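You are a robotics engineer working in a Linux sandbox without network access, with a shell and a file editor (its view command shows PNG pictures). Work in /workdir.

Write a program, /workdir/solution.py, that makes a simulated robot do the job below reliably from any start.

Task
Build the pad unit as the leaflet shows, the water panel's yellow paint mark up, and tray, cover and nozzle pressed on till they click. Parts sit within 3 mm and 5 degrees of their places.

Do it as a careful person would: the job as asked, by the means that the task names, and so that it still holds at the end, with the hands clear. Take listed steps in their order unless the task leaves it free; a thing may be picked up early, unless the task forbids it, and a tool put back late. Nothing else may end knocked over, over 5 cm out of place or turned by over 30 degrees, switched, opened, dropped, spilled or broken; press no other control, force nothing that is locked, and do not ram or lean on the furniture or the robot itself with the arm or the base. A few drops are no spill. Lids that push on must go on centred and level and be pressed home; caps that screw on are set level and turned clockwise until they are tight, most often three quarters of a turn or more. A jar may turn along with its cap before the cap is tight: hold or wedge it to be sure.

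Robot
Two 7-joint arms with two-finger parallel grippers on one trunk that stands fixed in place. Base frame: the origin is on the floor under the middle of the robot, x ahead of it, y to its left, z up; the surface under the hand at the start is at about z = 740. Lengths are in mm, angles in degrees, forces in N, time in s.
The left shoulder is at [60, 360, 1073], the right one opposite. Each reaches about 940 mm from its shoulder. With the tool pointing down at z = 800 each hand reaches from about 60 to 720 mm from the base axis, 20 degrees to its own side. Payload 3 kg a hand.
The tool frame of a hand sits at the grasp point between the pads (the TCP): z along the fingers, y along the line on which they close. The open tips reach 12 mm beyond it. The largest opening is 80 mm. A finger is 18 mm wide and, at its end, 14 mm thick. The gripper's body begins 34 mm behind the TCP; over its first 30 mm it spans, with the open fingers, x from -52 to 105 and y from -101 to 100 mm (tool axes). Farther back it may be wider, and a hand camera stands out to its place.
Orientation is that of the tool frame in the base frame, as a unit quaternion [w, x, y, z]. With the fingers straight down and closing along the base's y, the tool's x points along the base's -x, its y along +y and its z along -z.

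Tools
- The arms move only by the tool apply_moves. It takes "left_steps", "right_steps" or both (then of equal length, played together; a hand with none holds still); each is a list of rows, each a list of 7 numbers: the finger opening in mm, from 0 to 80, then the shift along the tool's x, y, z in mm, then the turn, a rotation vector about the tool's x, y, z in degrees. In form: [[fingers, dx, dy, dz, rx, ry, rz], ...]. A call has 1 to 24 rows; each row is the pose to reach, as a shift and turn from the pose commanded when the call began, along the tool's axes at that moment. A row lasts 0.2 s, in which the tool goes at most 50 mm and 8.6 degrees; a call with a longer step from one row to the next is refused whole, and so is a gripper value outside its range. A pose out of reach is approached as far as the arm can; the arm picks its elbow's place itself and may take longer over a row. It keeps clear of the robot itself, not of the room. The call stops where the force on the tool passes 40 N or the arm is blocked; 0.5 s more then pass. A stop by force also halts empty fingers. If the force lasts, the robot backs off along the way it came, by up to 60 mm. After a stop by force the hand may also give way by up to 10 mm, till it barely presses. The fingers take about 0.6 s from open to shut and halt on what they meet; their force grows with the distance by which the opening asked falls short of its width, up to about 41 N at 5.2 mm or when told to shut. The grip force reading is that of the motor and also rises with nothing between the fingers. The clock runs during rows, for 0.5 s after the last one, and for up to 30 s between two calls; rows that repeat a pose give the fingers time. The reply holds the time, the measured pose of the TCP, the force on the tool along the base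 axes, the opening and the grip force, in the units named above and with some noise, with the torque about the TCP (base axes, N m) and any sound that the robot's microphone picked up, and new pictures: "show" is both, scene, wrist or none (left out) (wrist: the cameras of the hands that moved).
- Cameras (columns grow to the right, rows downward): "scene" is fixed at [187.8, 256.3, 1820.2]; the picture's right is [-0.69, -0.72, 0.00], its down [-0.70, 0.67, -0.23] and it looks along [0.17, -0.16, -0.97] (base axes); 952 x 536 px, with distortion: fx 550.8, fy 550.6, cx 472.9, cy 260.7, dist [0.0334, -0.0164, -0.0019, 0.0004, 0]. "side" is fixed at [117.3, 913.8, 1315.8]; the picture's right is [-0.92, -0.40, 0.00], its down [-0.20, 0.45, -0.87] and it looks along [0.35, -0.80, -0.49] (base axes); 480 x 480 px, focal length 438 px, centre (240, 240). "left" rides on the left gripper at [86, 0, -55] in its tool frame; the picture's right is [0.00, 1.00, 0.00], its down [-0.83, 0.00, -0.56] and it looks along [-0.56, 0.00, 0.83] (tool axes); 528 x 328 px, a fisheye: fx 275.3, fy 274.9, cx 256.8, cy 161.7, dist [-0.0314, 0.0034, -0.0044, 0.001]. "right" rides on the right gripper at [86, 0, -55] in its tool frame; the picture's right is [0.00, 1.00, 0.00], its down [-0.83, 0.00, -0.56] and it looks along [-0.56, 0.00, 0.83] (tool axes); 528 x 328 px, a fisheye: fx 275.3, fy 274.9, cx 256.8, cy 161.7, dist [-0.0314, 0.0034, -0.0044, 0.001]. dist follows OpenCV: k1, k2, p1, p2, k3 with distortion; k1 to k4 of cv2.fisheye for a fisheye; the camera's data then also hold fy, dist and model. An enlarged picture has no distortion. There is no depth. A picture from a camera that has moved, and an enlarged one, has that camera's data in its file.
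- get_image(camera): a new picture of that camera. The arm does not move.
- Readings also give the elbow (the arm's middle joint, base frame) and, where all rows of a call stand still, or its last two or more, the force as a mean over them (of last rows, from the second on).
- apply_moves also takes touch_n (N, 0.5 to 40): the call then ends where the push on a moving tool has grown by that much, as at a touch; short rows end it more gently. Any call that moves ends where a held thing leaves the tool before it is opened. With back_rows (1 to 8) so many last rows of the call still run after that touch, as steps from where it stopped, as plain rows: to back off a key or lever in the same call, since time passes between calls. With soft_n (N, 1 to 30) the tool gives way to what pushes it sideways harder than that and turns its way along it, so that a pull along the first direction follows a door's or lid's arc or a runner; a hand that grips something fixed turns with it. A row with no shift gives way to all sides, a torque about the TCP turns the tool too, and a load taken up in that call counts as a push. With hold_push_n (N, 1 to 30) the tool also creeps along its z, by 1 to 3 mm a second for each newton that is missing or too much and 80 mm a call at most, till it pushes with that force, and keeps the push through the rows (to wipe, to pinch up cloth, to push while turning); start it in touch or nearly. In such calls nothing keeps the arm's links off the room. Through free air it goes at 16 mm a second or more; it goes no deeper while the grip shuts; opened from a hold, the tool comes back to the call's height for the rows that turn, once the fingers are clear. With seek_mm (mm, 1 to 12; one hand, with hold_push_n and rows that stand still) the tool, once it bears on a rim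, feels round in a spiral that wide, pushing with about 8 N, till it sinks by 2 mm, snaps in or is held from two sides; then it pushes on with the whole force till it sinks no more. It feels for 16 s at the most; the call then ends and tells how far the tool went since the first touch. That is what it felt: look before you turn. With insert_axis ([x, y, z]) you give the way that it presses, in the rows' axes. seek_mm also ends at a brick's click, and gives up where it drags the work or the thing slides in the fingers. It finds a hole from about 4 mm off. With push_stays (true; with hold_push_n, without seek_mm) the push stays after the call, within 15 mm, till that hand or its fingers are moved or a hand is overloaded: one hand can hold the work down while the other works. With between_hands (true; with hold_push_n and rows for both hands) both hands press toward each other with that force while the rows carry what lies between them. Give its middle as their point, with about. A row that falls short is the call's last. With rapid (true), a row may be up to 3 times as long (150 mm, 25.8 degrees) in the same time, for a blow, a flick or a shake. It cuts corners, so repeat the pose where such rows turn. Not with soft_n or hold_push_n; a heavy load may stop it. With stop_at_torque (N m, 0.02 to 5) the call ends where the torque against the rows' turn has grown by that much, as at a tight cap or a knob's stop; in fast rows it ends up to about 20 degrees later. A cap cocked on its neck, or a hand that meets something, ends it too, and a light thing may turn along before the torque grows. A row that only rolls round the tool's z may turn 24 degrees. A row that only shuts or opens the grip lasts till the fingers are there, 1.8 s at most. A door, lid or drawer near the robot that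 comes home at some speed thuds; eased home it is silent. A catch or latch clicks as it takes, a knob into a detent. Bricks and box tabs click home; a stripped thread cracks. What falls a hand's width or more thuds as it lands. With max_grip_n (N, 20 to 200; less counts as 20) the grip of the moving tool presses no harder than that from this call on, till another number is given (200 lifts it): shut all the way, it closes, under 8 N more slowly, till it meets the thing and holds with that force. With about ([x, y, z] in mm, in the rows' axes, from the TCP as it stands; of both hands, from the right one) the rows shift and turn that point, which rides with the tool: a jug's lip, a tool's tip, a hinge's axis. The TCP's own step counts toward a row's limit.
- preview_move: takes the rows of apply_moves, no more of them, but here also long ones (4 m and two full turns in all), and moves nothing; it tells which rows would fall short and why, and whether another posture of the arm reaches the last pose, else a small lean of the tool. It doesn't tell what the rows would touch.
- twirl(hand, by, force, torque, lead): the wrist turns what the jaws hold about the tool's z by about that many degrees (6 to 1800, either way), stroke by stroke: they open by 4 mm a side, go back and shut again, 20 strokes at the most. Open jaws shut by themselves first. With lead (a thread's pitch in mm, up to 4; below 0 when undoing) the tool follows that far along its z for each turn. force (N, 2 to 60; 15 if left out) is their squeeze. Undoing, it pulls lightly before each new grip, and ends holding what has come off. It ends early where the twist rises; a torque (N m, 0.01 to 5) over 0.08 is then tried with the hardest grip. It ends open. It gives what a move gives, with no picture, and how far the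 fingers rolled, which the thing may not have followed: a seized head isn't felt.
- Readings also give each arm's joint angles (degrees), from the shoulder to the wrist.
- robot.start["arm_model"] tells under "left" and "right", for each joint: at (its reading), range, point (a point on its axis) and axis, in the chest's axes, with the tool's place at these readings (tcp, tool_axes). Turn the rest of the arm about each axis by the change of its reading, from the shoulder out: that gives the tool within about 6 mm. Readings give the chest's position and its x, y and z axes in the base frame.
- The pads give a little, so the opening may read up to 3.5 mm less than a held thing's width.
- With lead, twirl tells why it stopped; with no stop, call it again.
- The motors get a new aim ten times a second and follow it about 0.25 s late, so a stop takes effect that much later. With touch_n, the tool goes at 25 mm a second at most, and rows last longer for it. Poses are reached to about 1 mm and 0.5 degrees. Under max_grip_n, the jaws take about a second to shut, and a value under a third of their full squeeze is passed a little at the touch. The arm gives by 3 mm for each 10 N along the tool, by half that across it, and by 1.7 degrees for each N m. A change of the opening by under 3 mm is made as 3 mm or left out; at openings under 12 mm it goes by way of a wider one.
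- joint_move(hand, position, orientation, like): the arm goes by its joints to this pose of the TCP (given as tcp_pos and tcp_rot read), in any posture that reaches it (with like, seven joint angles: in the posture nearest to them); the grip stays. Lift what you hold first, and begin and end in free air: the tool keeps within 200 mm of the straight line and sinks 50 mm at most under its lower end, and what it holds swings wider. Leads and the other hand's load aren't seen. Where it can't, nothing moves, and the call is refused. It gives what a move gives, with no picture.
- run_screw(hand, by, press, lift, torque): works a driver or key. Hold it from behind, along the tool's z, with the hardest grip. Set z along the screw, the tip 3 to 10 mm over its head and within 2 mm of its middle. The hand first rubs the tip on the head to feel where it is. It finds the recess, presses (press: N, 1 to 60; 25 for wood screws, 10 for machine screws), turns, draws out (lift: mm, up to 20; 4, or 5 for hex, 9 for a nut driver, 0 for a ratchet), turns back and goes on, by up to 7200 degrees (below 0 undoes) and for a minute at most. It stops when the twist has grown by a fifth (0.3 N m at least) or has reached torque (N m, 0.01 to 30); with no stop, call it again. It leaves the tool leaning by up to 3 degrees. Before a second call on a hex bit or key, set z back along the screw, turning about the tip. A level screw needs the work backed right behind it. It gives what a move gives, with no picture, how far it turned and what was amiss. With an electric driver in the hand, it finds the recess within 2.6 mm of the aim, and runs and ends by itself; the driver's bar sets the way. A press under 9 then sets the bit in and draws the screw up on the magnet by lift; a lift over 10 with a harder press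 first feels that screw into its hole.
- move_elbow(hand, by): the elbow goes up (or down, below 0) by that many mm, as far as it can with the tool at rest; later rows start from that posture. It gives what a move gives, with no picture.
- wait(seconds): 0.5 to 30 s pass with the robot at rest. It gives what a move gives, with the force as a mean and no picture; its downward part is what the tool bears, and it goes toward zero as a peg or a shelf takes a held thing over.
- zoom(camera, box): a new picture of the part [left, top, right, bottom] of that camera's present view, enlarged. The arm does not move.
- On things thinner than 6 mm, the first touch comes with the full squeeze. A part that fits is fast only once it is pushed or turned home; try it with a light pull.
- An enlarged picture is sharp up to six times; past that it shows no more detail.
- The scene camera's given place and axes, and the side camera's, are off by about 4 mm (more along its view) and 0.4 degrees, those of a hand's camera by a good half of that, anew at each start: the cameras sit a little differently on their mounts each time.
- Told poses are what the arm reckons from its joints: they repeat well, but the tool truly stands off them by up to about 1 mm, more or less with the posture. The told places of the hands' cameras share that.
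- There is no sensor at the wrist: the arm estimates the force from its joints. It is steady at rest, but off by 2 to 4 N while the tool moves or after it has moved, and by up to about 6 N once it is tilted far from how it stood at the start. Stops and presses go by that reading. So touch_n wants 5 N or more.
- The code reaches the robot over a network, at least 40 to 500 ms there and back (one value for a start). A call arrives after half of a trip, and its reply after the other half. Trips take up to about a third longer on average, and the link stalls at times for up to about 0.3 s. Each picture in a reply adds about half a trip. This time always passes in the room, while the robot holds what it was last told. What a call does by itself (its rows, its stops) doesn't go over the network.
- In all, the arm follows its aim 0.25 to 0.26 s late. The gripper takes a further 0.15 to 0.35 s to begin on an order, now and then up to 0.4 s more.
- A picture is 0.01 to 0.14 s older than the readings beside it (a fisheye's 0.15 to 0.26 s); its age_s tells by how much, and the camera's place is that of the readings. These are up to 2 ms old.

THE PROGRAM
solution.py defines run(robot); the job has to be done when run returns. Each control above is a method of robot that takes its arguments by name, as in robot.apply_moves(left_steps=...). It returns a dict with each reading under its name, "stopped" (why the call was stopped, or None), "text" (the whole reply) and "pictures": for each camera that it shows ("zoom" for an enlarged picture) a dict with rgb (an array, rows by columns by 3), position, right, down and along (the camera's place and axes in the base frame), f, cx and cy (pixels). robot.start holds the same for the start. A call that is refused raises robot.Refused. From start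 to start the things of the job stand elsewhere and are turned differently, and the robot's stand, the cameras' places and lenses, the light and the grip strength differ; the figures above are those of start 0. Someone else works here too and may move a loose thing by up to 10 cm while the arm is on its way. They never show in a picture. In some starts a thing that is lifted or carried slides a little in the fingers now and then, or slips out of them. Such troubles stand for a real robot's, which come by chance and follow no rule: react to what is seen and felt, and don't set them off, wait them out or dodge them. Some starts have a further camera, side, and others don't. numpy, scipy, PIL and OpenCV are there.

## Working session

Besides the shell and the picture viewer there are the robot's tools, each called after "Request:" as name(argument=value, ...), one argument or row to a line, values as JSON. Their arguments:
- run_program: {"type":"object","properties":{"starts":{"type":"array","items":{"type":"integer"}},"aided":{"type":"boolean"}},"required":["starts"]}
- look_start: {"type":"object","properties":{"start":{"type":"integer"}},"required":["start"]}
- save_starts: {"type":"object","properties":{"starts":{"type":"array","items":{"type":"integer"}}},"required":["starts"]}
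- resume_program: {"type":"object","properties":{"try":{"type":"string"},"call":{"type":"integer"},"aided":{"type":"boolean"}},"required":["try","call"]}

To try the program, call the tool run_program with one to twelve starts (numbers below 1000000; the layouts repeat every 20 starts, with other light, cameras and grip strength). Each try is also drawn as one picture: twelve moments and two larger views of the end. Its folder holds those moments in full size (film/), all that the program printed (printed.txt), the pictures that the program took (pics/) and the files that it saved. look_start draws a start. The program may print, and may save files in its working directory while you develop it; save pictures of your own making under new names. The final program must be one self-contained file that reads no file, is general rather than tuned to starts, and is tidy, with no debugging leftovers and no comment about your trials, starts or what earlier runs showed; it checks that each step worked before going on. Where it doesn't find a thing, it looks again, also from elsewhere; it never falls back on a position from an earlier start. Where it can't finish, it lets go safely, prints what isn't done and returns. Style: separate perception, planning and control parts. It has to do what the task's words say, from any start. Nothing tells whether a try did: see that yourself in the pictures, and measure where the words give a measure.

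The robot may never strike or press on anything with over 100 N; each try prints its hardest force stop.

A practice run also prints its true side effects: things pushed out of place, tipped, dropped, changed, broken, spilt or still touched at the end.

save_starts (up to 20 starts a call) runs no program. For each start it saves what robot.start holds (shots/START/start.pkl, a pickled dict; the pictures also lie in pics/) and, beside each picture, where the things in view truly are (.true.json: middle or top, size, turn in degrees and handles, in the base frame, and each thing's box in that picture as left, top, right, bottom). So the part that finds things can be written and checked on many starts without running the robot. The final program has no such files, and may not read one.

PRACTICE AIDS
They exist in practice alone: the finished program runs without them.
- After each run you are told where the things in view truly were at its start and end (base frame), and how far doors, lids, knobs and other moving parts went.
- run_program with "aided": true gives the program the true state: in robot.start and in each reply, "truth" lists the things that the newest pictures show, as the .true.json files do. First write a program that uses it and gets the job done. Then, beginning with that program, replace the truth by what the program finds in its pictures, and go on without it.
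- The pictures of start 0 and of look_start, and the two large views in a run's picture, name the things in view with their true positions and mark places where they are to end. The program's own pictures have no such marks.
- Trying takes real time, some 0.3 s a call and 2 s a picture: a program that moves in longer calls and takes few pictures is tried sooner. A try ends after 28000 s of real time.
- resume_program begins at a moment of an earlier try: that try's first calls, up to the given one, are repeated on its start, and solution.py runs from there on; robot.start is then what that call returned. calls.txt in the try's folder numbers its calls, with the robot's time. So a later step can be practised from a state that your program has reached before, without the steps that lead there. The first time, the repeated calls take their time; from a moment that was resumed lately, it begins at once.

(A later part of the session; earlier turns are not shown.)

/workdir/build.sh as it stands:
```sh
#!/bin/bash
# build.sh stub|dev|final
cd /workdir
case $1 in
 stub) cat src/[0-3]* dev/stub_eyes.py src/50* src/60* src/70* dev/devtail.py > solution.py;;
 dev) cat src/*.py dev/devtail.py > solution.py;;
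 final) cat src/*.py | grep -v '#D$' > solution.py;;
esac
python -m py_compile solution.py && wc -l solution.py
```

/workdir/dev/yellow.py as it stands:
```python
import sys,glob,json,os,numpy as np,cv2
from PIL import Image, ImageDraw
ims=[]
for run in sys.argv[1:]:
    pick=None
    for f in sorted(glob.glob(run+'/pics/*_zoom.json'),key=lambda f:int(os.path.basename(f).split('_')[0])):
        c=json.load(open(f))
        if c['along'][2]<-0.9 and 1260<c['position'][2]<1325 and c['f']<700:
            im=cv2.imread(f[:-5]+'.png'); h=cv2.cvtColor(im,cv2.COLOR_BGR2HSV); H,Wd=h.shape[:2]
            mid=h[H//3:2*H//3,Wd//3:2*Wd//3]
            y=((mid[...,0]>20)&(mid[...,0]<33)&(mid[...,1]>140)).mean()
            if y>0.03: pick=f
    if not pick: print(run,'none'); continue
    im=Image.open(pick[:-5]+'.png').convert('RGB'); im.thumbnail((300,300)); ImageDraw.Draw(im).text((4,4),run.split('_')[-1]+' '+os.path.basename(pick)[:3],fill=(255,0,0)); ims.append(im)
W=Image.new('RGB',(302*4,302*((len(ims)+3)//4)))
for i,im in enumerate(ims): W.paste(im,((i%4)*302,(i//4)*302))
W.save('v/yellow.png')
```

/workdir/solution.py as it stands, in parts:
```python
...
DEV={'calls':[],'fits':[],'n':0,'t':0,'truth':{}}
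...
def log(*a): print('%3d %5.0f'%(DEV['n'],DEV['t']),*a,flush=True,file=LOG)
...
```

```bash
cd /workdir && for r in runs/052_*; do echo "== $r"; grep "plan nozzle\|grip .* nozzle\|END base\|^[0-9]* *[0-9]* roll" $r/log.txt | cut -c1-170; done; echo; grep -n -B6 -A6 "no free way" runs/052_start105/log.txt | cut -c1-230
```

```text
== runs/052_start105
380   465 plan nozzle ('left', '7.3', array([   6.,    0.,   26.,   -0., -112.,   -0.]), 30.5, array([ 91.,  44., -23.,  94.,  -9.,  45.,  98.]), array([ 541.,  -14., 111
391   482 plan nozzle ('left', '8.8', array([   6.,    0.,   26.,   -0., -112.,   -0.]), 30.5, array([ 91.,  44., -23.,  94.,  -9.,  45.,  98.]), array([ 541.,  -14., 111
402   502 plan nozzle ('left', '10.1', array([  3.,   0.,  22.,  -0., -90.,  -0.]), 30.5, array([65., 41.,  0., 92., -0., 47., 82.]), array([ 541.,  -14., 1111.]))
415   522 grip left nozzle 15.5 39.0 [ 0.7 -0.3  1.2]
435   546 roll 0  T-B[-0.3  0.4  0.6] y90.0 t0
449   573 END base [540. -15. 804.] strainer [ -1.   1. -34.] frame [  0.   2. 129.] panel [ -1.   0. 134.] tray [  0.   2. 261.] cover [  0.   2. 292.] nozzle [  0.   2.
== runs/052_start111
464   681 plan nozzle None
478   716 grip left nozzle 45.8 43.9 [ 0.6 -0.2  3.2]
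491   735 plan nozzle ('left', '6.7', array([   6.,    0.,   26.,   -0., -112.,   -0.]), 30.5, array([  68.,   52.,    0.,   71.,   -3.,   79., -186.]), array([ 491.,  -1
503   756 grip left nozzle 15.6 44.1 [-0.2 -1.5  1. ]
522   780 roll 0  T-B[ 0.1 -0.   0.2] y90.0 t1
535   810 END base [490. -15. 804.] strainer [  0.   0. -34.] frame [  1.   1. 129.] panel [  1.   1. 134.] tray [  1.   1. 261.] cover [  1.   1. 292.] nozzle [  1.   2.
== runs/052_start114
477   602 plan nozzle None
489   625 grip right nozzle 45.8 44.3 [ 0.3  1.1 -1.4]
504   646 plan nozzle ('right', '6.3', array([   4.,    0.,   24.,   -0., -102.,   -0.]), 30.5, array([ 44.,  10.,   0., 152., -13.,   6.,  20.]), array([ 590.,  -14., 11
517   668 grip right nozzle 15.7 43.7 [0.3 0.8 0.9]
534   689 roll 0  T-B[-0.   0.4 -0.3] y91.0 t0
548   718 END base [590. -14. 804.] strainer [ -1.  -1. -34.] frame [  1.   1. 129.] panel [  1.   0. 134.] tray [  1.   1. 261.] cover [  1.   1. 292.] nozzle [  1.   1.
== runs/052_start122
422   597 plan nozzle None
434   623 grip right nozzle 46.0 29.3 [ 1.  -0.6 -0.3]
447   642 plan nozzle ('left', '6.5', array([   6.,    0.,   26.,   -0., -112.,   -0.]), 30.5, array([  21.,   13.,    0.,  142.,   52.,   27., -118.]), array([ 640., -11
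462   670 grip left nozzle 16.0 30.4 [ 0.3 -1.9  0.7]
481   695 roll -2  T-B[-0.2 -0.7  0.2] y89.0 t0
494   725 END base [ 640. -115.  804.] strainer [ -1.  -1. -34.] frame [  0.  -1. 129.] panel [  1.  -1. 134.] tray [  0.  -1. 261.] cover [  0.  -1. 292.] nozzle [  0.  
== runs/052_start150
399   527 plan nozzle None
410   552 grip right nozzle 45.4 32.8 [ 0.3 -0.6  2.4]
425   575 plan nozzle ('left', '7.4', array([   6.,    0.,   26.,   -0., -112.,   -0.]), 30.5, array([ 90.,  23., -39., 137., -21.,  20.,  93.]), array([ 639.,  -15., 111
442   605 grip left nozzle 16.0 33.0 [ 1.1  0.5 -1.4]
460   628 roll -4  T-B[-0.1  0.1  0.8] y-30.0 t0
472   657 END base [640. -14. 804.] strainer [ -1.   0. -34.] frame [ -1.  -1. 129.] panel [ -1.  -1. 134.] tray [ -1.  -1. 261.] cover [ -1.  -1. 292.] nozzle [ -1.  -1.
== runs/052_start163
399   512 plan nozzle ('right', '6.3', array([   4.,    0.,   24.,   -0., -102.,   -0.]), 30.5, array([ 30.,  13.,   0., 146., -13.,   9.,  21.]), array([ 591.,   37., 11
411   531 grip right nozzle 15.6 38.1 [3.2 0.9 1.7]
430   552 roll 0  T-B[ 0.4 -0.4  0.6] y90.0 t0
444   582 END base [590.  36. 804.] strainer [  0.  -1. -34.] frame [  1.   1. 129.] panel [  1.   1. 134.] tray [  1.   1. 261.] cover [  1.   1. 292.] nozzle [  1.   1.

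206-380   465 #79 follow 0.85:5*,0.83:0,0.83:-5 s nozzle 0.85 d0.2/0.0 T-B[-1.4 -1.4  0.2] y-73.0 t90
207-380   465 plan nozzle ('left', '7.3', array([   6.,    0.,   26.,   -0., -112.,   -0.]), 30.5, array([ 91.,  44., -23.,  94.,  -9.,  45.,  98.]), array([ 541.,  -14., 1111.]))
208-384   472 diverted [ 98.  19. -32. 126. -20.  37. 101.] [ 91.  44. -23.  94.  -9.  45.  98.] [ 98.  19. -32. 126. -20.  37. 100.]
209-385   474 diverted [ 97.  23. -29. 110. -14.  50.  96.] [ 95.  30. -27. 101. -13.  52.  96.] [ 96.  23. -29. 110. -15.  50.  97.]
210-385   474 route [30.   23.05] 97 1 [[ 96.  23. -29. 110. -15.  50.  97.]
211- [ 91.  44. -23.  94.  -9.  45.  98.]]
212:385   474 TROUBLE no free way for the left hand
213-389   481 follow left 3 7.8s 125.0 want [-28 -32   0 131   0  81 -28] off 0.2
214-391   482 #80 follow 0.84:8*,0.84:1,0.84:-6 s nozzle 0.84 d0.0/0.0 T-B[-1.4 -1.4  0.2] y-73.0 t90
215-391   482 plan nozzle ('left', '8.8', array([   6.,    0.,   26.,   -0., -112.,   -0.]), 30.5, array([ 91.,  44., -23.,  94.,  -9.,  45.,  98.]), array([ 541.,  -14., 1111.]))
216-395   490 diverted [ 98.  19. -32. 126. -20.  37. 101.] [ 91.  44. -23.  94.  -9.  45.  98.] [ 98.  19. -33. 126. -20.  37. 100.]
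217-396   493 diverted [ 97.  23. -30. 110. -14.  50.  96.] [ 95.  30. -28. 101. -13.  52.  96.] [ 97.  23. -29. 110. -15.  50.  97.]
218-396   493 route [30.   23.02] 96 1 [[ 97.  23. -29. 110. -15.  50.  97.]
219- [ 91.  44. -23.  94.  -9.  45.  98.]]
220:396   493 TROUBLE no free way for the left hand
221-400   501 follow left 3 8.0s 125.0 want [-28 -32   0 131   0  81 -28] off 0.3
222-402   502 #81 follow 0.85:9*,0.85:1,0.85:-5 s nozzle 0.85 d0.0/0.0 T-B[-1.4 -1.4  0.2] y-73.0 t90
223-402   502 plan nozzle ('left', '10.1', array([  3.,   0.,  22.,  -0., -90.,  -0.]), 30.5, array([65., 41.,  0., 92., -0., 47., 82.]), array([ 541.,  -14., 1111.]))
224-406   510 follow left 3 8.3s 110.0 want [65 41  0 92  0 47 82] off 0.3
225-408   511 #82 follow 0.83:-2*,0.84:-5,0.84:-10 l nozzle 0.83 d0.7/0.1 T-B[-1.2 -0.8  0.3] y-73.0 t90
226-408   511 moved by 0.7
```

```bash
cd /workdir && for r in runs/052_start163 runs/052_start114 runs/052_start105; do echo "== $r"; grep "FINAL\| press \| down " $r/log.txt | cut -c1-150; grep -B1 "FINAL" $r/log.txt | grep -v FINAL | grep -o "frame [0-9.]* d[^;]*" ; done
```

```text
== runs/052_start163
 56    67 down [0.3 0.3 0.4] False [-0.1 -0.3  1.8]
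 64    74   > FINAL False strainer off [ 0.4 -0.  -0.1  0.1 -0.2 -0.2] doubt [0.19 0.22 0.15]
127   165 down [ 0.9  0.4 -0.4] False [ 5.5 -0.1  1.8]
145   174   > FINAL False frame off [ 0.2  0.7 -0.3  0.1 -0.   0.2] doubt [0.12 0.09 0.24]
240   309 down [ 0.8  1.2 -1.1] False [ 0.3  2.  -1.6]
255   318   > FINAL False panel off [-0.1  0.7 -0.9  0.1 -0.2  0. ] doubt [0.94 0.99 0.78]
336   425 down [-1.3 -0.2  2.9] False [-0.5  0.8 -0.3]
337   430 press [ 0.7 -0.9 -0.1] True [-2.5  1.   0.3]
345   435   > FINAL True tray off [-0.2 -0.4  0.3  0.1  0.1  0.2] doubt [0.19 0.11 0.23]
383   489 down [-0.1 -0.3  1.3] False [-2.7  0.8  0.7]
384   493 press [ 0.9 -0.1 -2. ] True [-2.2  1.6  0.3]
392   498   > FINAL True cover off [-0.1  0.3 -0.2 -0.  -0.1 -0.1] doubt [0.18 0.14 0.23]
431   557 down [0.2 0.2 4.1] False [ 5.6 -1.1  0.4]
432   562 press [-1.  -0.2 -2.2] True [ 4.4 -1.2  2.1]
438   567   > FINAL True nozzle off [-0.7 -0.1 -1.5 -0.2  0.9 -0.1] doubt [0.21 0.27 0.23]
frame 0.78 d0.2/0.2 T-B[ 0.7 -0.6  0.3] y-90.0 t0
frame 0.81 d0.3/0.0 T-B[ 0.4 -1.  -0. ] y-90.0 t0
frame 0.77 d0.5/0.1 T-B[-0.3 -0.2 -0.2] y-90.0 t0
frame 0.78 d0.5/0.0 T-B[ 0.6  0.3 -0.1] y-90.0 t0
== runs/052_start114
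 82   104 down [ 0.7 -1.  -0.1] False [-1.3  0.   0.7]
 90   112   > FINAL False strainer off [-0.4  0.1 -0.1 -0.2 -0.1 -0.3] doubt [0.2  0.21 0.18]
151   201 down [ 0.5 -0.5 -1.3] False [ 1.9 -1.4  3.2]
169   210   > FINAL False frame off [ 0.   0.2 -0.5  0.1 -0.   0.2] doubt [0.13 0.08 0.23]
283   364 down [ 1.1 -0.6 -1.2] False [-0.9 -0.2 -2.3]
300   373   > FINAL False panel off [ 0.6 -0.4 -1.2 -0.  -0.1  0.2] doubt [1.03 1.07 0.87]
340   428 down [ 1.2 -0.6 -0.7] False [-1.2 -1.  -0.5]
357   436   > FINAL False panel off [ 0.9 -0.2 -1.3 -0.1 -0.1  0.2] doubt [0.89 1.03 0.89]
413   510 down [-0.3 -0.8  2.4] False [-2.7  0.2  0.9]
414   514 press [ 0.3 -0.2  0.9] True [-0.9 -1.8 -0.4]
423   519   > FINAL True tray off [-1.  -0.7  1.3 -0.2 -0.2 -0.1] doubt [0.18 0.12 0.31]
461   578 down [-0.2 -0.   1. ] False [-0.5 -0.1 -1. ]
462   582 press [ 1.5  0.2 -0.3] True [-2.1 -0.2  0.1]
470   587   > FINAL True cover off [-0.1  0.5 -0.2 -0.  -0.1  0.3] doubt [0.17 0.14 0.23]
535   694 down [0.1 0.2 4. ] False [ 2.  -0.3  2.6]
536   698 press [ 0.1  0.2 -2.8] True [ 2.6 -1.   2.6]
542   704   > FINAL True nozzle off [-0.5  0.  -1.8 -0.3  0.8 -0.1] doubt [0.21 0.24 0.22]
frame 0.76 d0.8/0.2 T-B[0.2 0.6 0.4] y-90.0 t0
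frame 0.81 d0.3/0.0 T-B[0.6 1.  0. ] y-90.0 t0
frame 0.79 d0.4/0.0 T-B[ 0.7  1.  -0.1] y-90.0 t0
frame 0.72 d1.2/0.1 T-B[ 0.1  0.1 -0.2] y-90.0 t0
frame 0.79 d0.4/0.0 T-B[ 0.8  0.6 -0.3] y-90.0 t0
== runs/052_start105
 52    60 down [-0.4 -0.6 -0.2] False [ 1.2 -0.3  2.2]
 60    67   > FINAL False strainer off [-0.1  1.5  0.1  0.4 -0.  -0.1] doubt [0.19 0.23 0.22]
126   153 down [0.5 0.1 0.3] False [ 0.5 -1.7  3. ]
146   161   > FINAL False frame off [-0.5 -0.1 -0.1  0.1 -0.   0.1] doubt [0.1  0.09 0.22]
244   298 down [ 0.2 -0.1 -1.9] False [-0.2 -0.3  1.2]
259   306   > FINAL False panel off [-0.   0.1 -1.9 -0.  -0.  -0.1] doubt [0.78 1.   0.8 ]
316   381 down [-0.3  0.2  3.4] False [ 0.8 -1.2  2.3]
317   384 press [ 0.7 -0.2  1.3] True [ 1.1 -2.   1.3]
326   390   > FINAL True tray off [-1.1 -1.2  2.2 -0.1  0.1 -0.3] doubt [0.21 0.14 0.36]
364   443 down [ 0.2 -0.   1.5] False [-0.4  0.   2.8]
365   446 press [-0.  -0.4  0.1] True [ 0.  -0.1  1.9]
373   452   > FINAL True cover off [-0.2  0.4 -0.1 -0.1 -0.3  0.3] doubt [0.14 0.13 0.21]
436   551 down [-0.1 -0.2  3.6] False [-0.1 -0.9  2.4]
437   555 press [-0.5  0.  -1.3] True [ 0.6 -0.5  2.7]
443   560   > FINAL True nozzle off [-0.3 -0.2 -1.2  0.5  0.8 -0.1] doubt [0.24 0.24 0.19]
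frame 0.81 d0.6/0.1 T-B[-1.1 -0.4  0.2] y-90.0 t0
frame 0.76 d0.6/0.0 T-B[-0.9  0.7 -0.2] y-90.0 t0
frame 0.59 d1.5/0.3 T-B[-1.8  0.4 -0. ] y-90.0 t0
frame 0.73 d0.6/0.1 T-B[-0.9  0.1 -0.1] y-90.0 t0
```

```bash
cd /workdir && ./build.sh final && python dev/unused.py; awk 'length>120' solution.py; python -m py_compile solution.py && echo compiled; grep -c "#D\|DEV\|dev_\| log(" solution.py; grep -n "open(\|truth\|pickle\|json" solution.py; cp solution.py /tmp/solution_final_053.py; rm -rf /tmp/src_bak_ctx14; cp -r src /tmp/src_bak_ctx14; sed -n 1,40p solution.py
```

```text
2599 solution.py
undefined set()
compiled
0
"""Builds the pad unit in the leaflet's order: strainer, frame, water panel, tray, cover, nozzle.

The file holds, in this order: geometry, the models of the kit and the robot, perception,
planning, control, and the steps of the job.
"""

import heapq
import itertools
from contextlib import suppress
from dataclasses import dataclass, field, replace

import cv2
import numpy as np
from scipy import ndimage
from scipy.spatial.transform import Rotation


class Trouble(Exception):
    """Something did not go as it should; the step is begun afresh."""


class Slip(Trouble):
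    """A part has slipped out of the fingers."""

    def __init__(self, part):
        super().__init__(f"the {part.name} slipped out of the fingers")
        self.part = part


class Knock(Trouble):
    """An arm has run into something on what was taken for a free way."""


class Refusal(Trouble):
    """A move cannot be made, and nothing has been touched."""


# ==================================================================================================
# Geometry. Poses are 4 x 4 matrices, lengths are in mm and angles in degrees.
# ==================================================================================================
```

Request:
run_program(
  starts=[169,170,171,172,173,174,175,176,177,178,179,180],
)

```text
start 169: the program ran to its end; ended at 801 s after 583 calls; force stops 0; side effects: none; picture: runs/053_start169/film.png
truly, at the start (base frame, mm): drain strainer middle [468.0, -330.0, 764.0], turned -101.0 degrees; short pad frame middle [429.0, 207.0, 780.0], turned -90.0 degrees; small water panel middle [430.0, -430.0, 878.0], turned -29.0 degrees; black water tray middle [370.0, -82.0, 777.0], turned 95.0 degrees; splash cover middle [455.0, 207.0, 765.0], turned 0.0 degrees; feed nozzle middle [316.0, -275.0, 762.0], turned 12.0 degrees; drain base middle [490.0, -115.0, 804.0], turned -90.0 degrees; pad kit board middle [430.0, -70.0, 761.0], turned -90.0 degrees
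truly, at the end (base frame, mm): drain strainer middle [491.0, -115.0, 770.0], turned -55.0 degrees; short pad frame middle [491.0, -115.0, 933.0], turned -90.0 degrees; small water panel middle [491.0, -116.0, 938.0], turned -90.0 degrees; black water tray middle [491.0, -115.0, 1065.0], turned -90.0 degrees; splash cover middle [491.0, -115.0, 1096.0], turned -90.0 degrees; feed nozzle middle [491.0, -115.0, 1117.0], turned 90.0 degrees
Trouble: the fingers met something on the way to a part.
Trouble: the tray could not be lined up.
Trouble: the nozzle has rolled in the fingers.
The pad unit is built.

start 170: the program ran to its end; ended at 573 s after 449 calls; force stops 0; side effects: none; picture: runs/053_start170/film.png
truly, at the start (base frame, mm): drain strainer middle [514.0, -214.0, 764.0], turned 37.0 degrees; short pad frame middle [579.0, 307.0, 780.0], turned -90.0 degrees; small water panel middle [580.0, -330.0, 878.0], turned -32.0 degrees; black water tray middle [480.0, -15.0, 777.0], turned -90.0 degrees; splash cover middle [605.0, 307.0, 765.0], turned 0.0 degrees; feed nozzle middle [600.0, -259.0, 762.0], turned -70.0 degrees; pad leaflet middle [944.0, 179.0, 873.0], turned -74.0 degrees; drain base middle [640.0, -15.0, 804.0], turned -90.0 degrees; pad kit board middle [580.0, 30.0, 761.0], turned -90.0 degrees
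truly, at the end (base frame, mm): drain strainer middle [639.0, -14.0, 770.0], turned 89.0 degrees; short pad frame middle [639.0, -16.0, 933.0], turned -90.0 degrees; small water panel middle [638.0, -15.0, 938.0], turned -90.0 degrees; black water tray middle [639.0, -16.0, 1065.0], turned -90.0 degrees; splash cover middle [639.0, -16.0, 1096.0], turned -90.0 degrees; feed nozzle middle [639.0, -16.0, 1117.0], turned 91.0 degrees
The pad unit is built.

start 171: the program ran to its end; ended at 825 s after 549 calls; force stops 1, the hardest at 40 N; side effects: none; picture: runs/053_start171/film.png
truly, at the start (base frame, mm): drain strainer middle [349.0, -269.0, 764.0], turned 159.0 degrees; short pad frame middle [429.0, 307.0, 780.0], turned -90.0 degrees; small water panel middle [430.0, -330.0, 878.0], turned -41.0 degrees; black water tray middle [330.0, -15.0, 777.0], turned -90.0 degrees; splash cover middle [455.0, 307.0, 765.0], turned 0.0 degrees; feed nozzle middle [374.0, -217.0, 762.0], turned 16.0 degrees; drain base middle [490.0, -15.0, 804.0], turned -90.0 degrees; pad kit board middle [430.0, 30.0, 761.0], turned -90.0 degrees; pad leaflet middle [781.0, 225.0, 873.0], turned -93.0 degrees; blue work t-shirt middle [658.0, -508.0, 788.0], its own corners (two of the hem, then the upper outer ends) [[649.0, -415.0, 749.0], [677.0, -518.0, 746.0], [528.0, -427.0, 756.0], [717.0, -439.0, 745.0]], the middle of its top edge [626.0, -617.0, 749.0], 12% lying open; white laundry tote middle [635.0, -516.0, 777.0], turned -180.0 degrees
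truly, at the end (base frame, mm): drain strainer middle [490.0, -15.0, 770.0], turned 106.0 degrees; short pad frame middle [489.0, -13.0, 933.0], turned -90.0 degrees; small water panel middle [489.0, -13.0, 938.0], turned 90.0 degrees; black water tray middle [489.0, -13.0, 1065.0], turned -90.0 degrees; splash cover middle [489.0, -13.0, 1096.0], turned -90.0 degrees; feed nozzle middle [489.0, -13.0, 1117.0], turned 89.0 degrees
Trouble: the tray slipped out of the fingers.
Trouble: the left hand was stopped: stopped in row 18 (left hand): the force on the tool passed its limit at 40 N (the readings are from after the stop); the commanded pose is now the measured one.
Trouble: the cover is no longer where it was.
The pad unit is built.

start 172: the program ran to its end; ended at 592 s after 411 calls; force stops 0; side effects: none; picture: runs/053_start172/film.png
truly, at the start (base frame, mm): drain strainer middle [308.0, -264.0, 764.0], turned 61.0 degrees; short pad frame middle [429.0, 257.0, 780.0], turned -90.0 degrees; small water panel middle [430.0, -380.0, 878.0], turned -33.0 degrees; black water tray middle [330.0, -65.0, 777.0], turned -90.0 degrees; splash cover middle [455.0, 257.0, 765.0], turned 0.0 degrees; feed nozzle middle [462.0, -297.0, 762.0], turned 7.0 degrees; drain base middle [490.0, -65.0, 804.0], turned -90.0 degrees; pad kit board middle [430.0, -20.0, 761.0], turned -90.0 degrees; blue work t-shirt middle [658.0, -558.0, 788.0], its own corners (two of the hem, then the upper outer ends) [[649.0, -465.0, 749.0], [677.0, -568.0, 746.0], [528.0, -477.0, 756.0], [717.0, -489.0, 745.0]], the middle of its top edge [626.0, -667.0, 749.0], 12% lying open; white laundry tote middle [635.0, -566.0, 777.0], turned -180.0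 degrees
truly, at the end (base frame, mm): drain strainer middle [490.0, -65.0, 770.0], turned 101.0 degrees; short pad frame middle [491.0, -64.0, 933.0], turned -90.0 degrees; small water panel middle [492.0, -64.0, 938.0], turned -90.0 degrees; black water tray middle [491.0, -64.0, 1065.0], turned -90.0 degrees; splash cover middle [491.0, -64.0, 1096.0], turned -90.0 degrees; feed nozzle middle [491.0, -64.0, 1117.0], turned 90.0 degrees
The pad unit is built.

start 173: the program ran to its end; ended at 623 s after 464 calls; force stops 0; side effects: none; picture: runs/053_start173/film.png
truly, at the start (base frame, mm): drain strainer middle [321.0, -253.0, 764.0], turned 105.0 degrees; short pad frame middle [429.0, 307.0, 780.0], turned -90.0 degrees; small water panel middle [430.0, -330.0, 878.0], turned -36.0 degrees; black water tray middle [326.0, -59.0, 777.0], turned -71.0 degrees; splash cover middle [455.0, 307.0, 765.0], turned 0.0 degrees; feed nozzle middle [460.0, -272.0, 762.0], turned 175.0 degrees; blue work t-shirt middle [658.0, -508.0, 788.0], its own corners (two of the hem, then the upper outer ends) [[649.0, -415.0, 749.0], [677.0, -519.0, 746.0], [528.0, -428.0, 756.0], [717.0, -439.0, 745.0]], the middle of its top edge [625.0, -617.0, 749.0], 12% lying open; pad leaflet middle [788.0, 200.0, 873.0], turned -79.0 degrees; white laundry tote middle [635.0, -516.0, 777.0], turned -180.0 degrees; drain base middle [490.0, -15.0, 804.0], turned -90.0 degrees; pad kit board middle [430.0, 30.0, 761.0], turned -90.0 degrees
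truly, at the end (base frame, mm): drain strainer middle [490.0, -14.0, 770.0], turned 142.0 degrees; short pad frame middle [490.0, -13.0, 933.0], turned -90.0 degrees; small water panel middle [491.0, -13.0, 938.0], turned 90.0 degrees; black water tray middle [490.0, -13.0, 1065.0], turned -90.0 degrees; splash cover middle [490.0, -13.0, 1096.0], turned -90.0 degrees; feed nozzle middle [490.0, -13.0, 1117.0], turned 89.0 degrees
The pad unit is built.

start 174: the program ran to its end; ended at 747 s after 636 calls; force stops 1, the hardest at 40 N; side effects: none; picture: runs/053_start174/film.png
truly, at the start (base frame, mm): drain strainer middle [501.0, -175.0, 764.0], turned 177.0 degrees; short pad frame middle [529.0, 307.0, 780.0], turned -90.0 degrees; small water panel middle [530.0, -330.0, 878.0], turned -33.0 degrees; black water tray middle [414.0, -68.0, 777.0], turned -85.0 degrees; splash cover middle [555.0, 307.0, 765.0], turned 0.0 degrees; feed nozzle middle [574.0, -202.0, 762.0], turned -98.0 degrees; pad leaflet middle [909.0, 162.0, 873.0], turned -95.0 degrees; drain base middle [590.0, -15.0, 804.0], turned -90.0 degrees; blue work t-shirt middle [758.0, -508.0, 788.0], its own corners (two of the hem, then the upper outer ends) [[749.0, -415.0, 749.0], [777.0, -519.0, 746.0], [628.0, -428.0, 756.0], [817.0, -439.0, 745.0]], the middle of its top edge [725.0, -617.0, 749.0], 12% lying open; pad kit board middle [530.0, 30.0, 761.0], turned -90.0 degrees; white laundry tote middle [735.0, -516.0, 777.0], turned -180.0 degrees; red plug middle [624.0, 488.0, 747.0], turned -90.0 degrees
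truly, at the end (base frame, mm): drain strainer middle [590.0, -15.0, 770.0], turned -154.0 degrees; short pad frame middle [590.0, -16.0, 933.0], turned -90.0 degrees; small water panel middle [591.0, -15.0, 938.0], turned -90.0 degrees; black water tray middle [590.0, -16.0, 1065.0], turned -90.0 degrees; splash cover middle [590.0, -16.0, 1096.0], turned -90.0 degrees; feed nozzle middle [590.0, -16.0, 1117.0], turned 90.0 degrees
Trouble: the strainer has not gone down to its seat.
Trouble: the strainer has not gone down to its seat.
Trouble: the strainer has not gone down to its seat.
Trouble: the left hand was stopped: stopped in row 7 (left hand): the force on the tool passed its limit at 40 N (the readings are from after the stop); the commanded pose is now the measured one.
Trouble: the strainer has not gone down to its seat.
Trouble: the strainer has not gone down to its seat.
Trouble: the strainer has not gone down to its seat.
The pad unit is built.

start 175: the program ran to its end; ended at 628 s after 481 calls; force stops 0; side effects: none; picture: runs/053_start175/film.png
truly, at the start (base frame, mm): drain strainer middle [408.0, -252.0, 764.0], turned -25.0 degrees; short pad frame middle [529.0, 257.0, 780.0], turned -90.0 degrees; small water panel middle [530.0, -380.0, 878.0], turned -32.0 degrees; black water tray middle [430.0, -65.0, 777.0], turned -90.0 degrees; splash cover middle [555.0, 257.0, 765.0], turned 0.0 degrees; feed nozzle middle [580.0, -328.0, 762.0], turned -147.0 degrees; pad kit board middle [530.0, -20.0, 761.0], turned -90.0 degrees; drain base middle [590.0, -65.0, 804.0], turned -90.0 degrees; blue work t-shirt middle [758.0, -558.0, 788.0], its own corners (two of the hem, then the upper outer ends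) [[749.0, -464.0, 749.0], [777.0, -568.0, 746.0], [628.0, -477.0, 756.0], [817.0, -489.0, 745.0]], the middle of its top edge [726.0, -667.0, 749.0], 12% lying open; white laundry tote middle [735.0, -566.0, 777.0], turned -180.0 degrees
truly, at the end (base frame, mm): drain strainer middle [590.0, -65.0, 770.0], turned 26.0 degrees; short pad frame middle [590.0, -64.0, 933.0], turned -90.0 degrees; small water panel middle [589.0, -65.0, 938.0], turned -90.0 degrees; black water tray middle [590.0, -64.0, 1065.0], turned -90.0 degrees; splash cover middle [590.0, -64.0, 1096.0], turned -90.0 degrees; feed nozzle middle [590.0, -64.0, 1117.0], turned -90.0 degrees
Trouble: the nozzle slipped out of the fingers.
The pad unit is built.

start 176: the program ran to its end; ended at 913 s after 613 calls; force stops 0; side effects: none; picture: runs/053_start176/film.png
truly, at the start (base frame, mm): drain strainer middle [364.0, -120.0, 764.0], turned 161.0 degrees; short pad frame middle [429.0, 407.0, 780.0], turned -90.0 degrees; small water panel middle [430.0, -230.0, 878.0], turned -32.0 degrees; black water tray middle [330.0, 85.0, 777.0], turned -90.0 degrees; splash cover middle [455.0, 407.0, 765.0], turned 0.0 degrees; feed nozzle middle [457.0, -181.0, 762.0], turned 69.0 degrees; pad leaflet middle [767.0, 297.0, 873.0], turned -99.0 degrees; drain base middle [490.0, 85.0, 804.0], turned -90.0 degrees; blue work t-shirt middle [658.0, -408.0, 788.0], its own corners (two of the hem, then the upper outer ends) [[649.0, -315.0, 749.0], [677.0, -419.0, 746.0], [528.0, -328.0, 756.0], [717.0, -339.0, 745.0]], the middle of its top edge [625.0, -517.0, 749.0], 12% lying open; white laundry tote middle [635.0, -416.0, 777.0], turned -180.0 degrees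; pad kit board middle [430.0, 130.0, 761.0], turned -90.0 degrees
truly, at the end (base frame, mm): drain strainer middle [490.0, 86.0, 770.0], turned -158.0 degrees; short pad frame middle [491.0, 86.0, 933.0], turned -90.0 degrees; small water panel middle [490.0, 87.0, 938.0], turned -90.0 degrees; black water tray middle [491.0, 86.0, 1065.0], turned -89.0 degrees; splash cover middle [491.0, 86.0, 1096.0], turned -89.0 degrees; feed nozzle middle [491.0, 86.0, 1117.0], turned -88.0 degrees
Trouble: the tray slipped out of the fingers.
Trouble: the tray slipped out of the fingers.
Trouble: the nozzle slipped out of the fingers.
Trouble: the nozzle slipped out of the fingers.
Trouble: the right arm did not get where it was sent.
Trouble: the right arm did not get where it was sent.
The pad unit is built.

start 177: the program ran to its end; ended at 600 s after 460 calls; force stops 0; side effects: none; picture: runs/053_start177/film.png
truly, at the start (base frame, mm): drain strainer middle [496.0, -321.0, 764.0], turned -108.0 degrees; short pad frame middle [579.0, 207.0, 780.0], turned -90.0 degrees; small water panel middle [580.0, -430.0, 878.0], turned -32.0 degrees; black water tray middle [475.0, -92.0, 777.0], turned -122.0 degrees; splash cover middle [605.0, 207.0, 765.0], turned 0.0 degrees; feed nozzle middle [617.0, -379.0, 762.0], turned -120.0 degrees; drain base middle [640.0, -115.0, 804.0], turned -90.0 degrees; pad kit board middle [580.0, -70.0, 761.0], turned -90.0 degrees
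truly, at the end (base frame, mm): drain strainer middle [639.0, -115.0, 770.0], turned -56.0 degrees; short pad frame middle [640.0, -114.0, 933.0], turned -90.0 degrees; small water panel middle [639.0, -115.0, 938.0], turned -90.0 degrees; black water tray middle [640.0, -114.0, 1065.0], turned -90.0 degrees; splash cover middle [640.0, -114.0, 1096.0], turned -90.0 degrees; feed nozzle middle [640.0, -114.0, 1117.0], turned 91.0 degrees
The pad unit is built.

start 178: the program ran to its end; ended at 613 s after 414 calls; force stops 0; side effects: none; picture: runs/053_start178/film.png
truly, at the start (base frame, mm): drain strainer middle [484.0, -157.0, 764.0], turned -58.0 degrees; short pad frame middle [529.0, 357.0, 780.0], turned -90.0 degrees; small water panel middle [530.0, -280.0, 878.0], turned -31.0 degrees; black water tray middle [430.0, 35.0, 777.0], turned -90.0 degrees; splash cover middle [555.0, 357.0, 765.0], turned 0.0 degrees; feed nozzle middle [494.0, 8.0, 762.0], turned -71.0 degrees; drain base middle [590.0, 35.0, 804.0], turned -90.0 degrees; pad kit board middle [530.0, 80.0, 761.0], turned -90.0 degrees; pad leaflet middle [887.0, 174.0, 873.0], turned -73.0 degrees; blue work t-shirt middle [758.0, -458.0, 788.0], its own corners (two of the hem, then the upper outer ends) [[749.0, -364.0, 749.0], [777.0, -468.0, 746.0], [628.0, -377.0, 756.0], [817.0, -389.0, 745.0]], the middle of its top edge [726.0, -567.0, 749.0], 12% lying open; white laundry tote middle [735.0, -466.0, 777.0], turned -180.0 degrees
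truly, at the end (base frame, mm): drain strainer middle [590.0, 36.0, 770.0], turned -3.0 degrees; short pad frame middle [590.0, 36.0, 933.0], turned -90.0 degrees; small water panel middle [591.0, 35.0, 938.0], turned -90.0 degrees; black water tray middle [590.0, 36.0, 1065.0], turned -90.0 degrees; splash cover middle [590.0, 36.0, 1096.0], turned -90.0 degrees; feed nozzle middle [590.0, 35.0, 1117.0], turned 91.0 degrees
The pad unit is built.

start 179: the program ran to its end; ended at 673 s after 433 calls; force stops 0; side effects: none; picture: runs/053_start179/film.png
truly, at the start (base frame, mm): drain strainer middle [359.0, -186.0, 764.0], turned 89.0 degrees; short pad frame middle [429.0, 307.0, 780.0], turned -90.0 degrees; small water panel middle [430.0, -330.0, 878.0], turned -59.0 degrees; black water tray middle [306.0, 0.0, 777.0], turned -68.0 degrees; splash cover middle [455.0, 307.0, 765.0], turned 0.0 degrees; feed nozzle middle [311.0, -198.0, 762.0], turned 95.0 degrees; blue work t-shirt middle [658.0, -508.0, 788.0], its own corners (two of the hem, then the upper outer ends) [[649.0, -415.0, 749.0], [677.0, -518.0, 746.0], [528.0, -427.0, 756.0], [717.0, -439.0, 745.0]], the middle of its top edge [626.0, -617.0, 749.0], 12% lying open; drain base middle [490.0, -15.0, 804.0], turned -90.0 degrees; white laundry tote middle [635.0, -516.0, 777.0], turned -180.0 degrees; pad leaflet middle [808.0, 156.0, 873.0], turned -97.0 degrees; pad kit board middle [430.0, 30.0, 761.0], turned -90.0 degrees
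truly, at the end (base frame, mm): drain strainer middle [490.0, -14.0, 770.0], turned 75.0 degrees; short pad frame middle [491.0, -15.0, 933.0], turned -90.0 degrees; small water panel middle [491.0, -14.0, 938.0], turned 90.0 degrees; black water tray middle [491.0, -15.0, 1065.0], turned -90.0 degrees; splash cover middle [491.0, -15.0, 1096.0], turned -90.0 degrees; feed nozzle middle [491.0, -14.0, 1117.0], turned 90.0 degrees
The pad unit is built.

start 180: the program ran to its end; ended at 537 s after 432 calls; force stops 0; side effects: none; picture: runs/053_start180/film.png
truly, at the start (base frame, mm): drain strainer middle [353.0, -117.0, 764.0], turned -45.0 degrees; short pad frame middle [429.0, 407.0, 780.0], turned -90.0 degrees; small water panel middle [430.0, -230.0, 878.0], turned -30.0 degrees; black water tray middle [323.0, 119.0, 777.0], turned 72.0 degrees; splash cover middle [455.0, 407.0, 765.0], turned 0.0 degrees; feed nozzle middle [475.0, -164.0, 762.0], turned -156.0 degrees; pad leaflet middle [794.0, 247.0, 873.0], turned -97.0 degrees; drain base middle [490.0, 85.0, 804.0], turned -90.0 degrees; pad kit board middle [430.0, 130.0, 761.0], turned -90.0 degrees; blue work t-shirt middle [658.0, -408.0, 788.0], its own corners (two of the hem, then the upper outer ends) [[649.0, -315.0, 749.0], [677.0, -419.0, 746.0], [528.0, -328.0, 756.0], [717.0, -339.0, 745.0]], the middle of its top edge [625.0, -517.0, 749.0], 12% lying open; white laundry tote middle [635.0, -416.0, 777.0], turned -180.0 degrees; red plug middle [524.0, 588.0, 747.0], turned -90.0 degrees; red plug middle [524.0, 612.0, 747.0], turned -90.0 degrees; red lead middle [681.0, 600.0, 743.0]
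truly, at the end (base frame, mm): drain strainer middle [490.0, 85.0, 770.0], turned -16.0 degrees; short pad frame middle [490.0, 87.0, 933.0], turned -90.0 degrees; small water panel middle [489.0, 87.0, 938.0], turned -90.0 degrees; black water tray middle [490.0, 87.0, 1065.0], turned -90.0 degrees; splash cover middle [490.0, 87.0, 1096.0], turned -90.0 degrees; feed nozzle middle [490.0, 87.0, 1117.0], turned 90.0 degrees
The pad unit is built.
```

```bash
cd /workdir && export OMP_NUM_THREADS=1 && python dev/yellow.py runs/053_start* | tail -3; ls runs/053_start174/pics | wc -l; sed -n 1,175p runs/053_start174/calls.txt | awk '{printf "%s:%s:%s ", $1,$2,substr($NF,1,5)}' | cut -c1-3500; cat dev/lastpics.py
```

```text
570
1:1.6:apply 2:3.0:apply 3:5.3:joint 4:7.2:joint 5:8.2:wait 6:8.3:zoom 7:8.4:zoom 8:8.6:zoom 9:10.1:zoom 10:10.3:zoom 11:10.7:zoom 12:12.4:zoom 13:12.8:zoom 14:13.1:zoom 15:13.5:zoom 16:14.2:zoom 17:14.4:zoom 18:14.7:zoom 19:15.9:zoom 20:16.5:zoom 21:16.9:zoom 22:18.3:zoom 23:18.8:zoom 24:19.2:zoom 25:20.4:zoom 26:20.9:zoom 27:21.2:zoom 28:21.7:zoom 29:22.4:zoom 30:22.6:zoom 31:22.8:zoom 32:23.7:zoom 33:23.9:zoom 34:24.4:zoom 35:24.8:zoom 36:25.1:zoom 37:25.5:zoom 38:25.8:zoom 39:30.8:joint 40:33.5:joint 41:34.5:wait 42:34.6:zoom 43:34.9:zoom 44:35.2:zoom 45:38.5:joint 46:39.6:wait 47:39.7:zoom 48:41.4:apply 49:43.2:apply 50:46.1:apply 51:47.5:apply 52:49.8:apply 53:51.2:apply 54:53.5:apply 55:54.6:wait 56:54.7:zoom 57:55.8:joint 58:57.6:joint 59:59.3:joint 60:60.4:wait 61:60.4:zoom 62:61.2:zoom 63:61.3:zoom 64:64.4:apply 65:65.5:wait 66:65.5:zoom 67:65.6:zoom 68:67.2:apply 69:68.3:wait 70:68.3:zoom 71:68.4:zoom 72:70.9:apply 73:72.0:wait 74:72.2:zoom 75:72.3:zoom 76:75.0:apply 77:76.1:wait 78:76.2:zoom 79:76.8:zoom 80:76.9:zoom 81:79.9:apply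 82:81.0:wait 83:81.0:zoom 84:81.1:zoom 85:83.7:apply 86:84.7:wait 87:84.8:zoom 88:84.9:zoom 89:87.6:apply 90:88.7:wait 91:88.7:zoom 92:89.4:zoom 93:89.5:zoom 94:92.6:apply 95:93.7:wait 96:93.7:zoom 97:93.8:zoom 98:96.5:apply 99:97.6:wait 100:97.7:zoom 101:97.8:zoom 102:100.5:apply 103:101.7:joint 104:103.1:joint 105:104.2:wait 106:104.3:zoom 107:106.6:apply 108:108.9:apply 109:110.0:wait 110:110.1:zoom 111:111.4:joint 112:112.4:wait 113:112.5:zoom 114:114.6:apply 115:116.9:apply 116:118.5:apply 117:120.8:apply 118:122.6:joint 119:125.1:joint 120:126.4:joint 121:128.7:apply 122:129.8:wait 123:129.8:zoom 124:130.6:zoom 125:130.9:zoom 126:131.3:zoom 127:131.6:zoom 128:132.0:zoom 129:132.2:zoom 130:132.5:zoom 131:132.8:zoom 132:137.0:joint 133:138.9:joint 134:139.9:wait 135:140.0:zoom 136:140.3:zoom 137:140.6:zoom 138:143.7:joint 139:144.8:wait 140:144.9:zoom 141:146.6:apply 142:148.4:apply 143:149.9:apply 144:152.5:apply 145:153.9:apply 146:156.2:apply 147:157.6:apply 148:160.0:apply 149:161.0:wait 150:161.1:zoom 151:162.2:joint 152:163.2:joint 153:164.2:joint 154:165.3:wait 155:165.4:zoom 156:166.0:zoom 157:166.1:zoom 158:166.2:zoom 159:169.1:apply 160:170.1:wait 161:170.2:zoom 162:170.3:zoom 163:172.7:apply 164:173.8:wait 165:173.8:zoom 166:173.9:zoom 167:176.5:apply 168:177.5:wait 169:177.6:zoom 170:178.3:zoom 171:178.4:zoom 172:178.5:zoom 173:181.4:apply 174:182.5:wait 175:182.6:zoom 
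import sys,glob,os
from PIL import Image, ImageDraw
run,a,b=sys.argv[1],int(sys.argv[2]),int(sys.argv[3]); S=int(sys.argv[4]) if len(sys.argv)>4 else 240; C=int(sys.argv[5]) if len(sys.argv)>5 else 7
calls=[l.split() for l in open(f'runs/{run}/calls.txt') if l.split()[-1]=='zoom']
fs=sorted(glob.glob(f'runs/{run}/pics/*_zoom.png'),key=lambda f:int(os.path.basename(f).split('_')[0]))
items=list(zip(calls[-len(fs):],fs))[a:b or None]
W=Image.new('RGB',(S*C,S*((len(items)+C-1)//C)))
for i,(c,f) in enumerate(items):
    im=Image.open(f).convert('RGB'); im.thumbnail((S-2,S-2)); ImageDraw.Draw(im).text((4,4),f'c{c[0]} {c[1]}s',fill=(255,0,0)); W.paste(im,((i%C)*S,(i//C)*S))
W.save('v/m.png')
```

View /workdir/v/yellow.png

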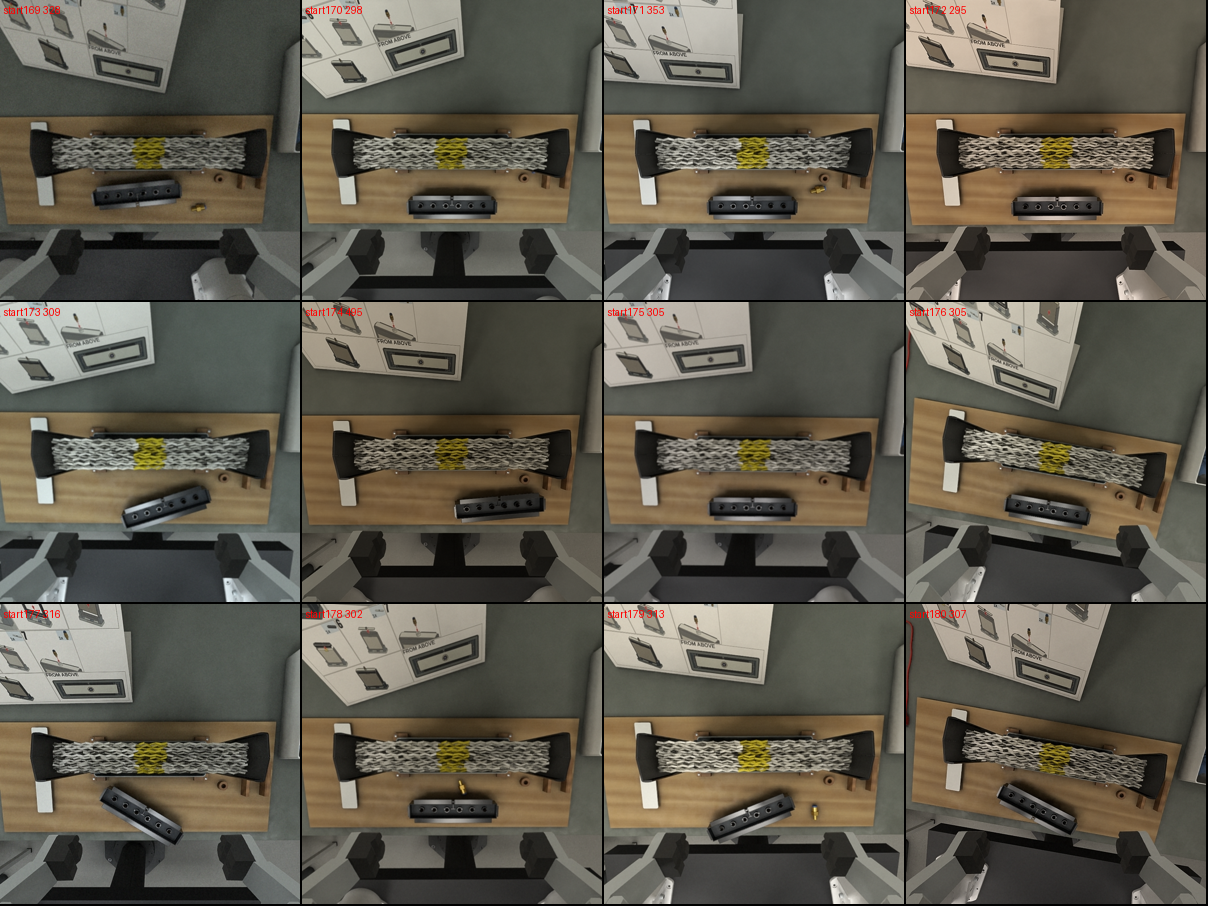

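```bash
cd /workdir && python dev/lastpics.py 053_start174 0 63 170 9
```

```text
(no output)
```

View /workdir/v/m.png

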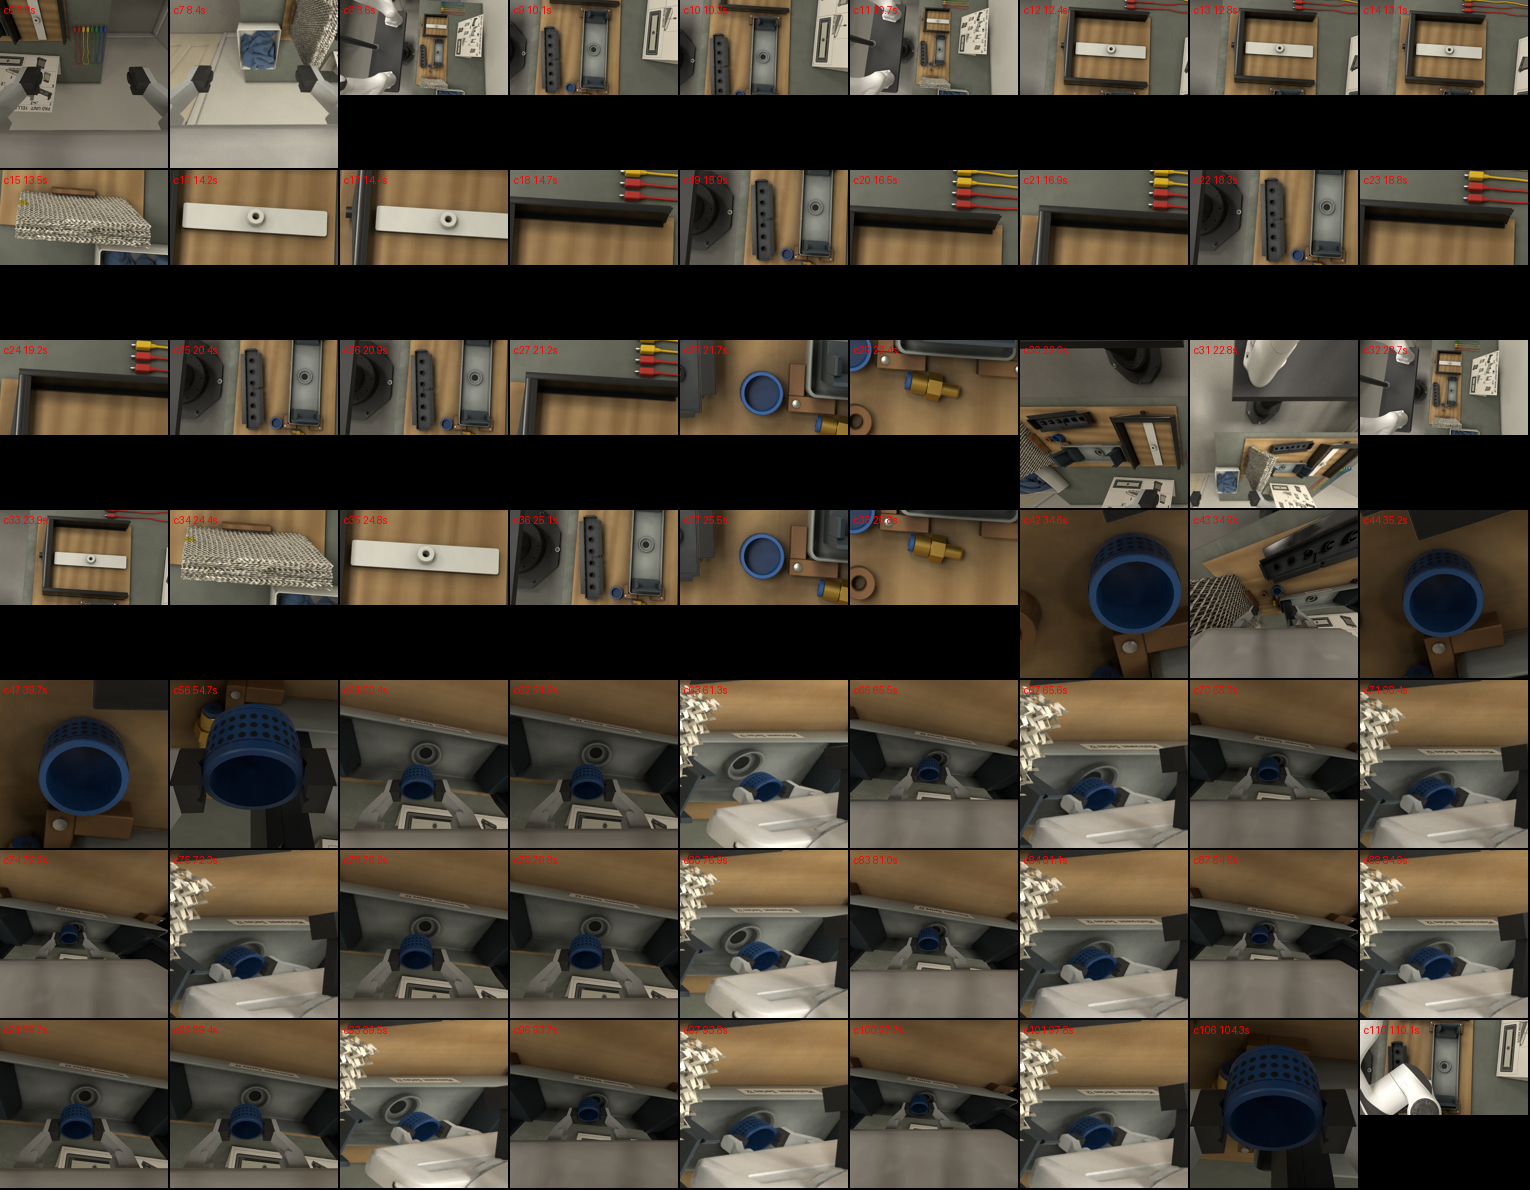

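```bash
cd /workdir && ./build.sh dev
```

```text
2689 solution.py
```

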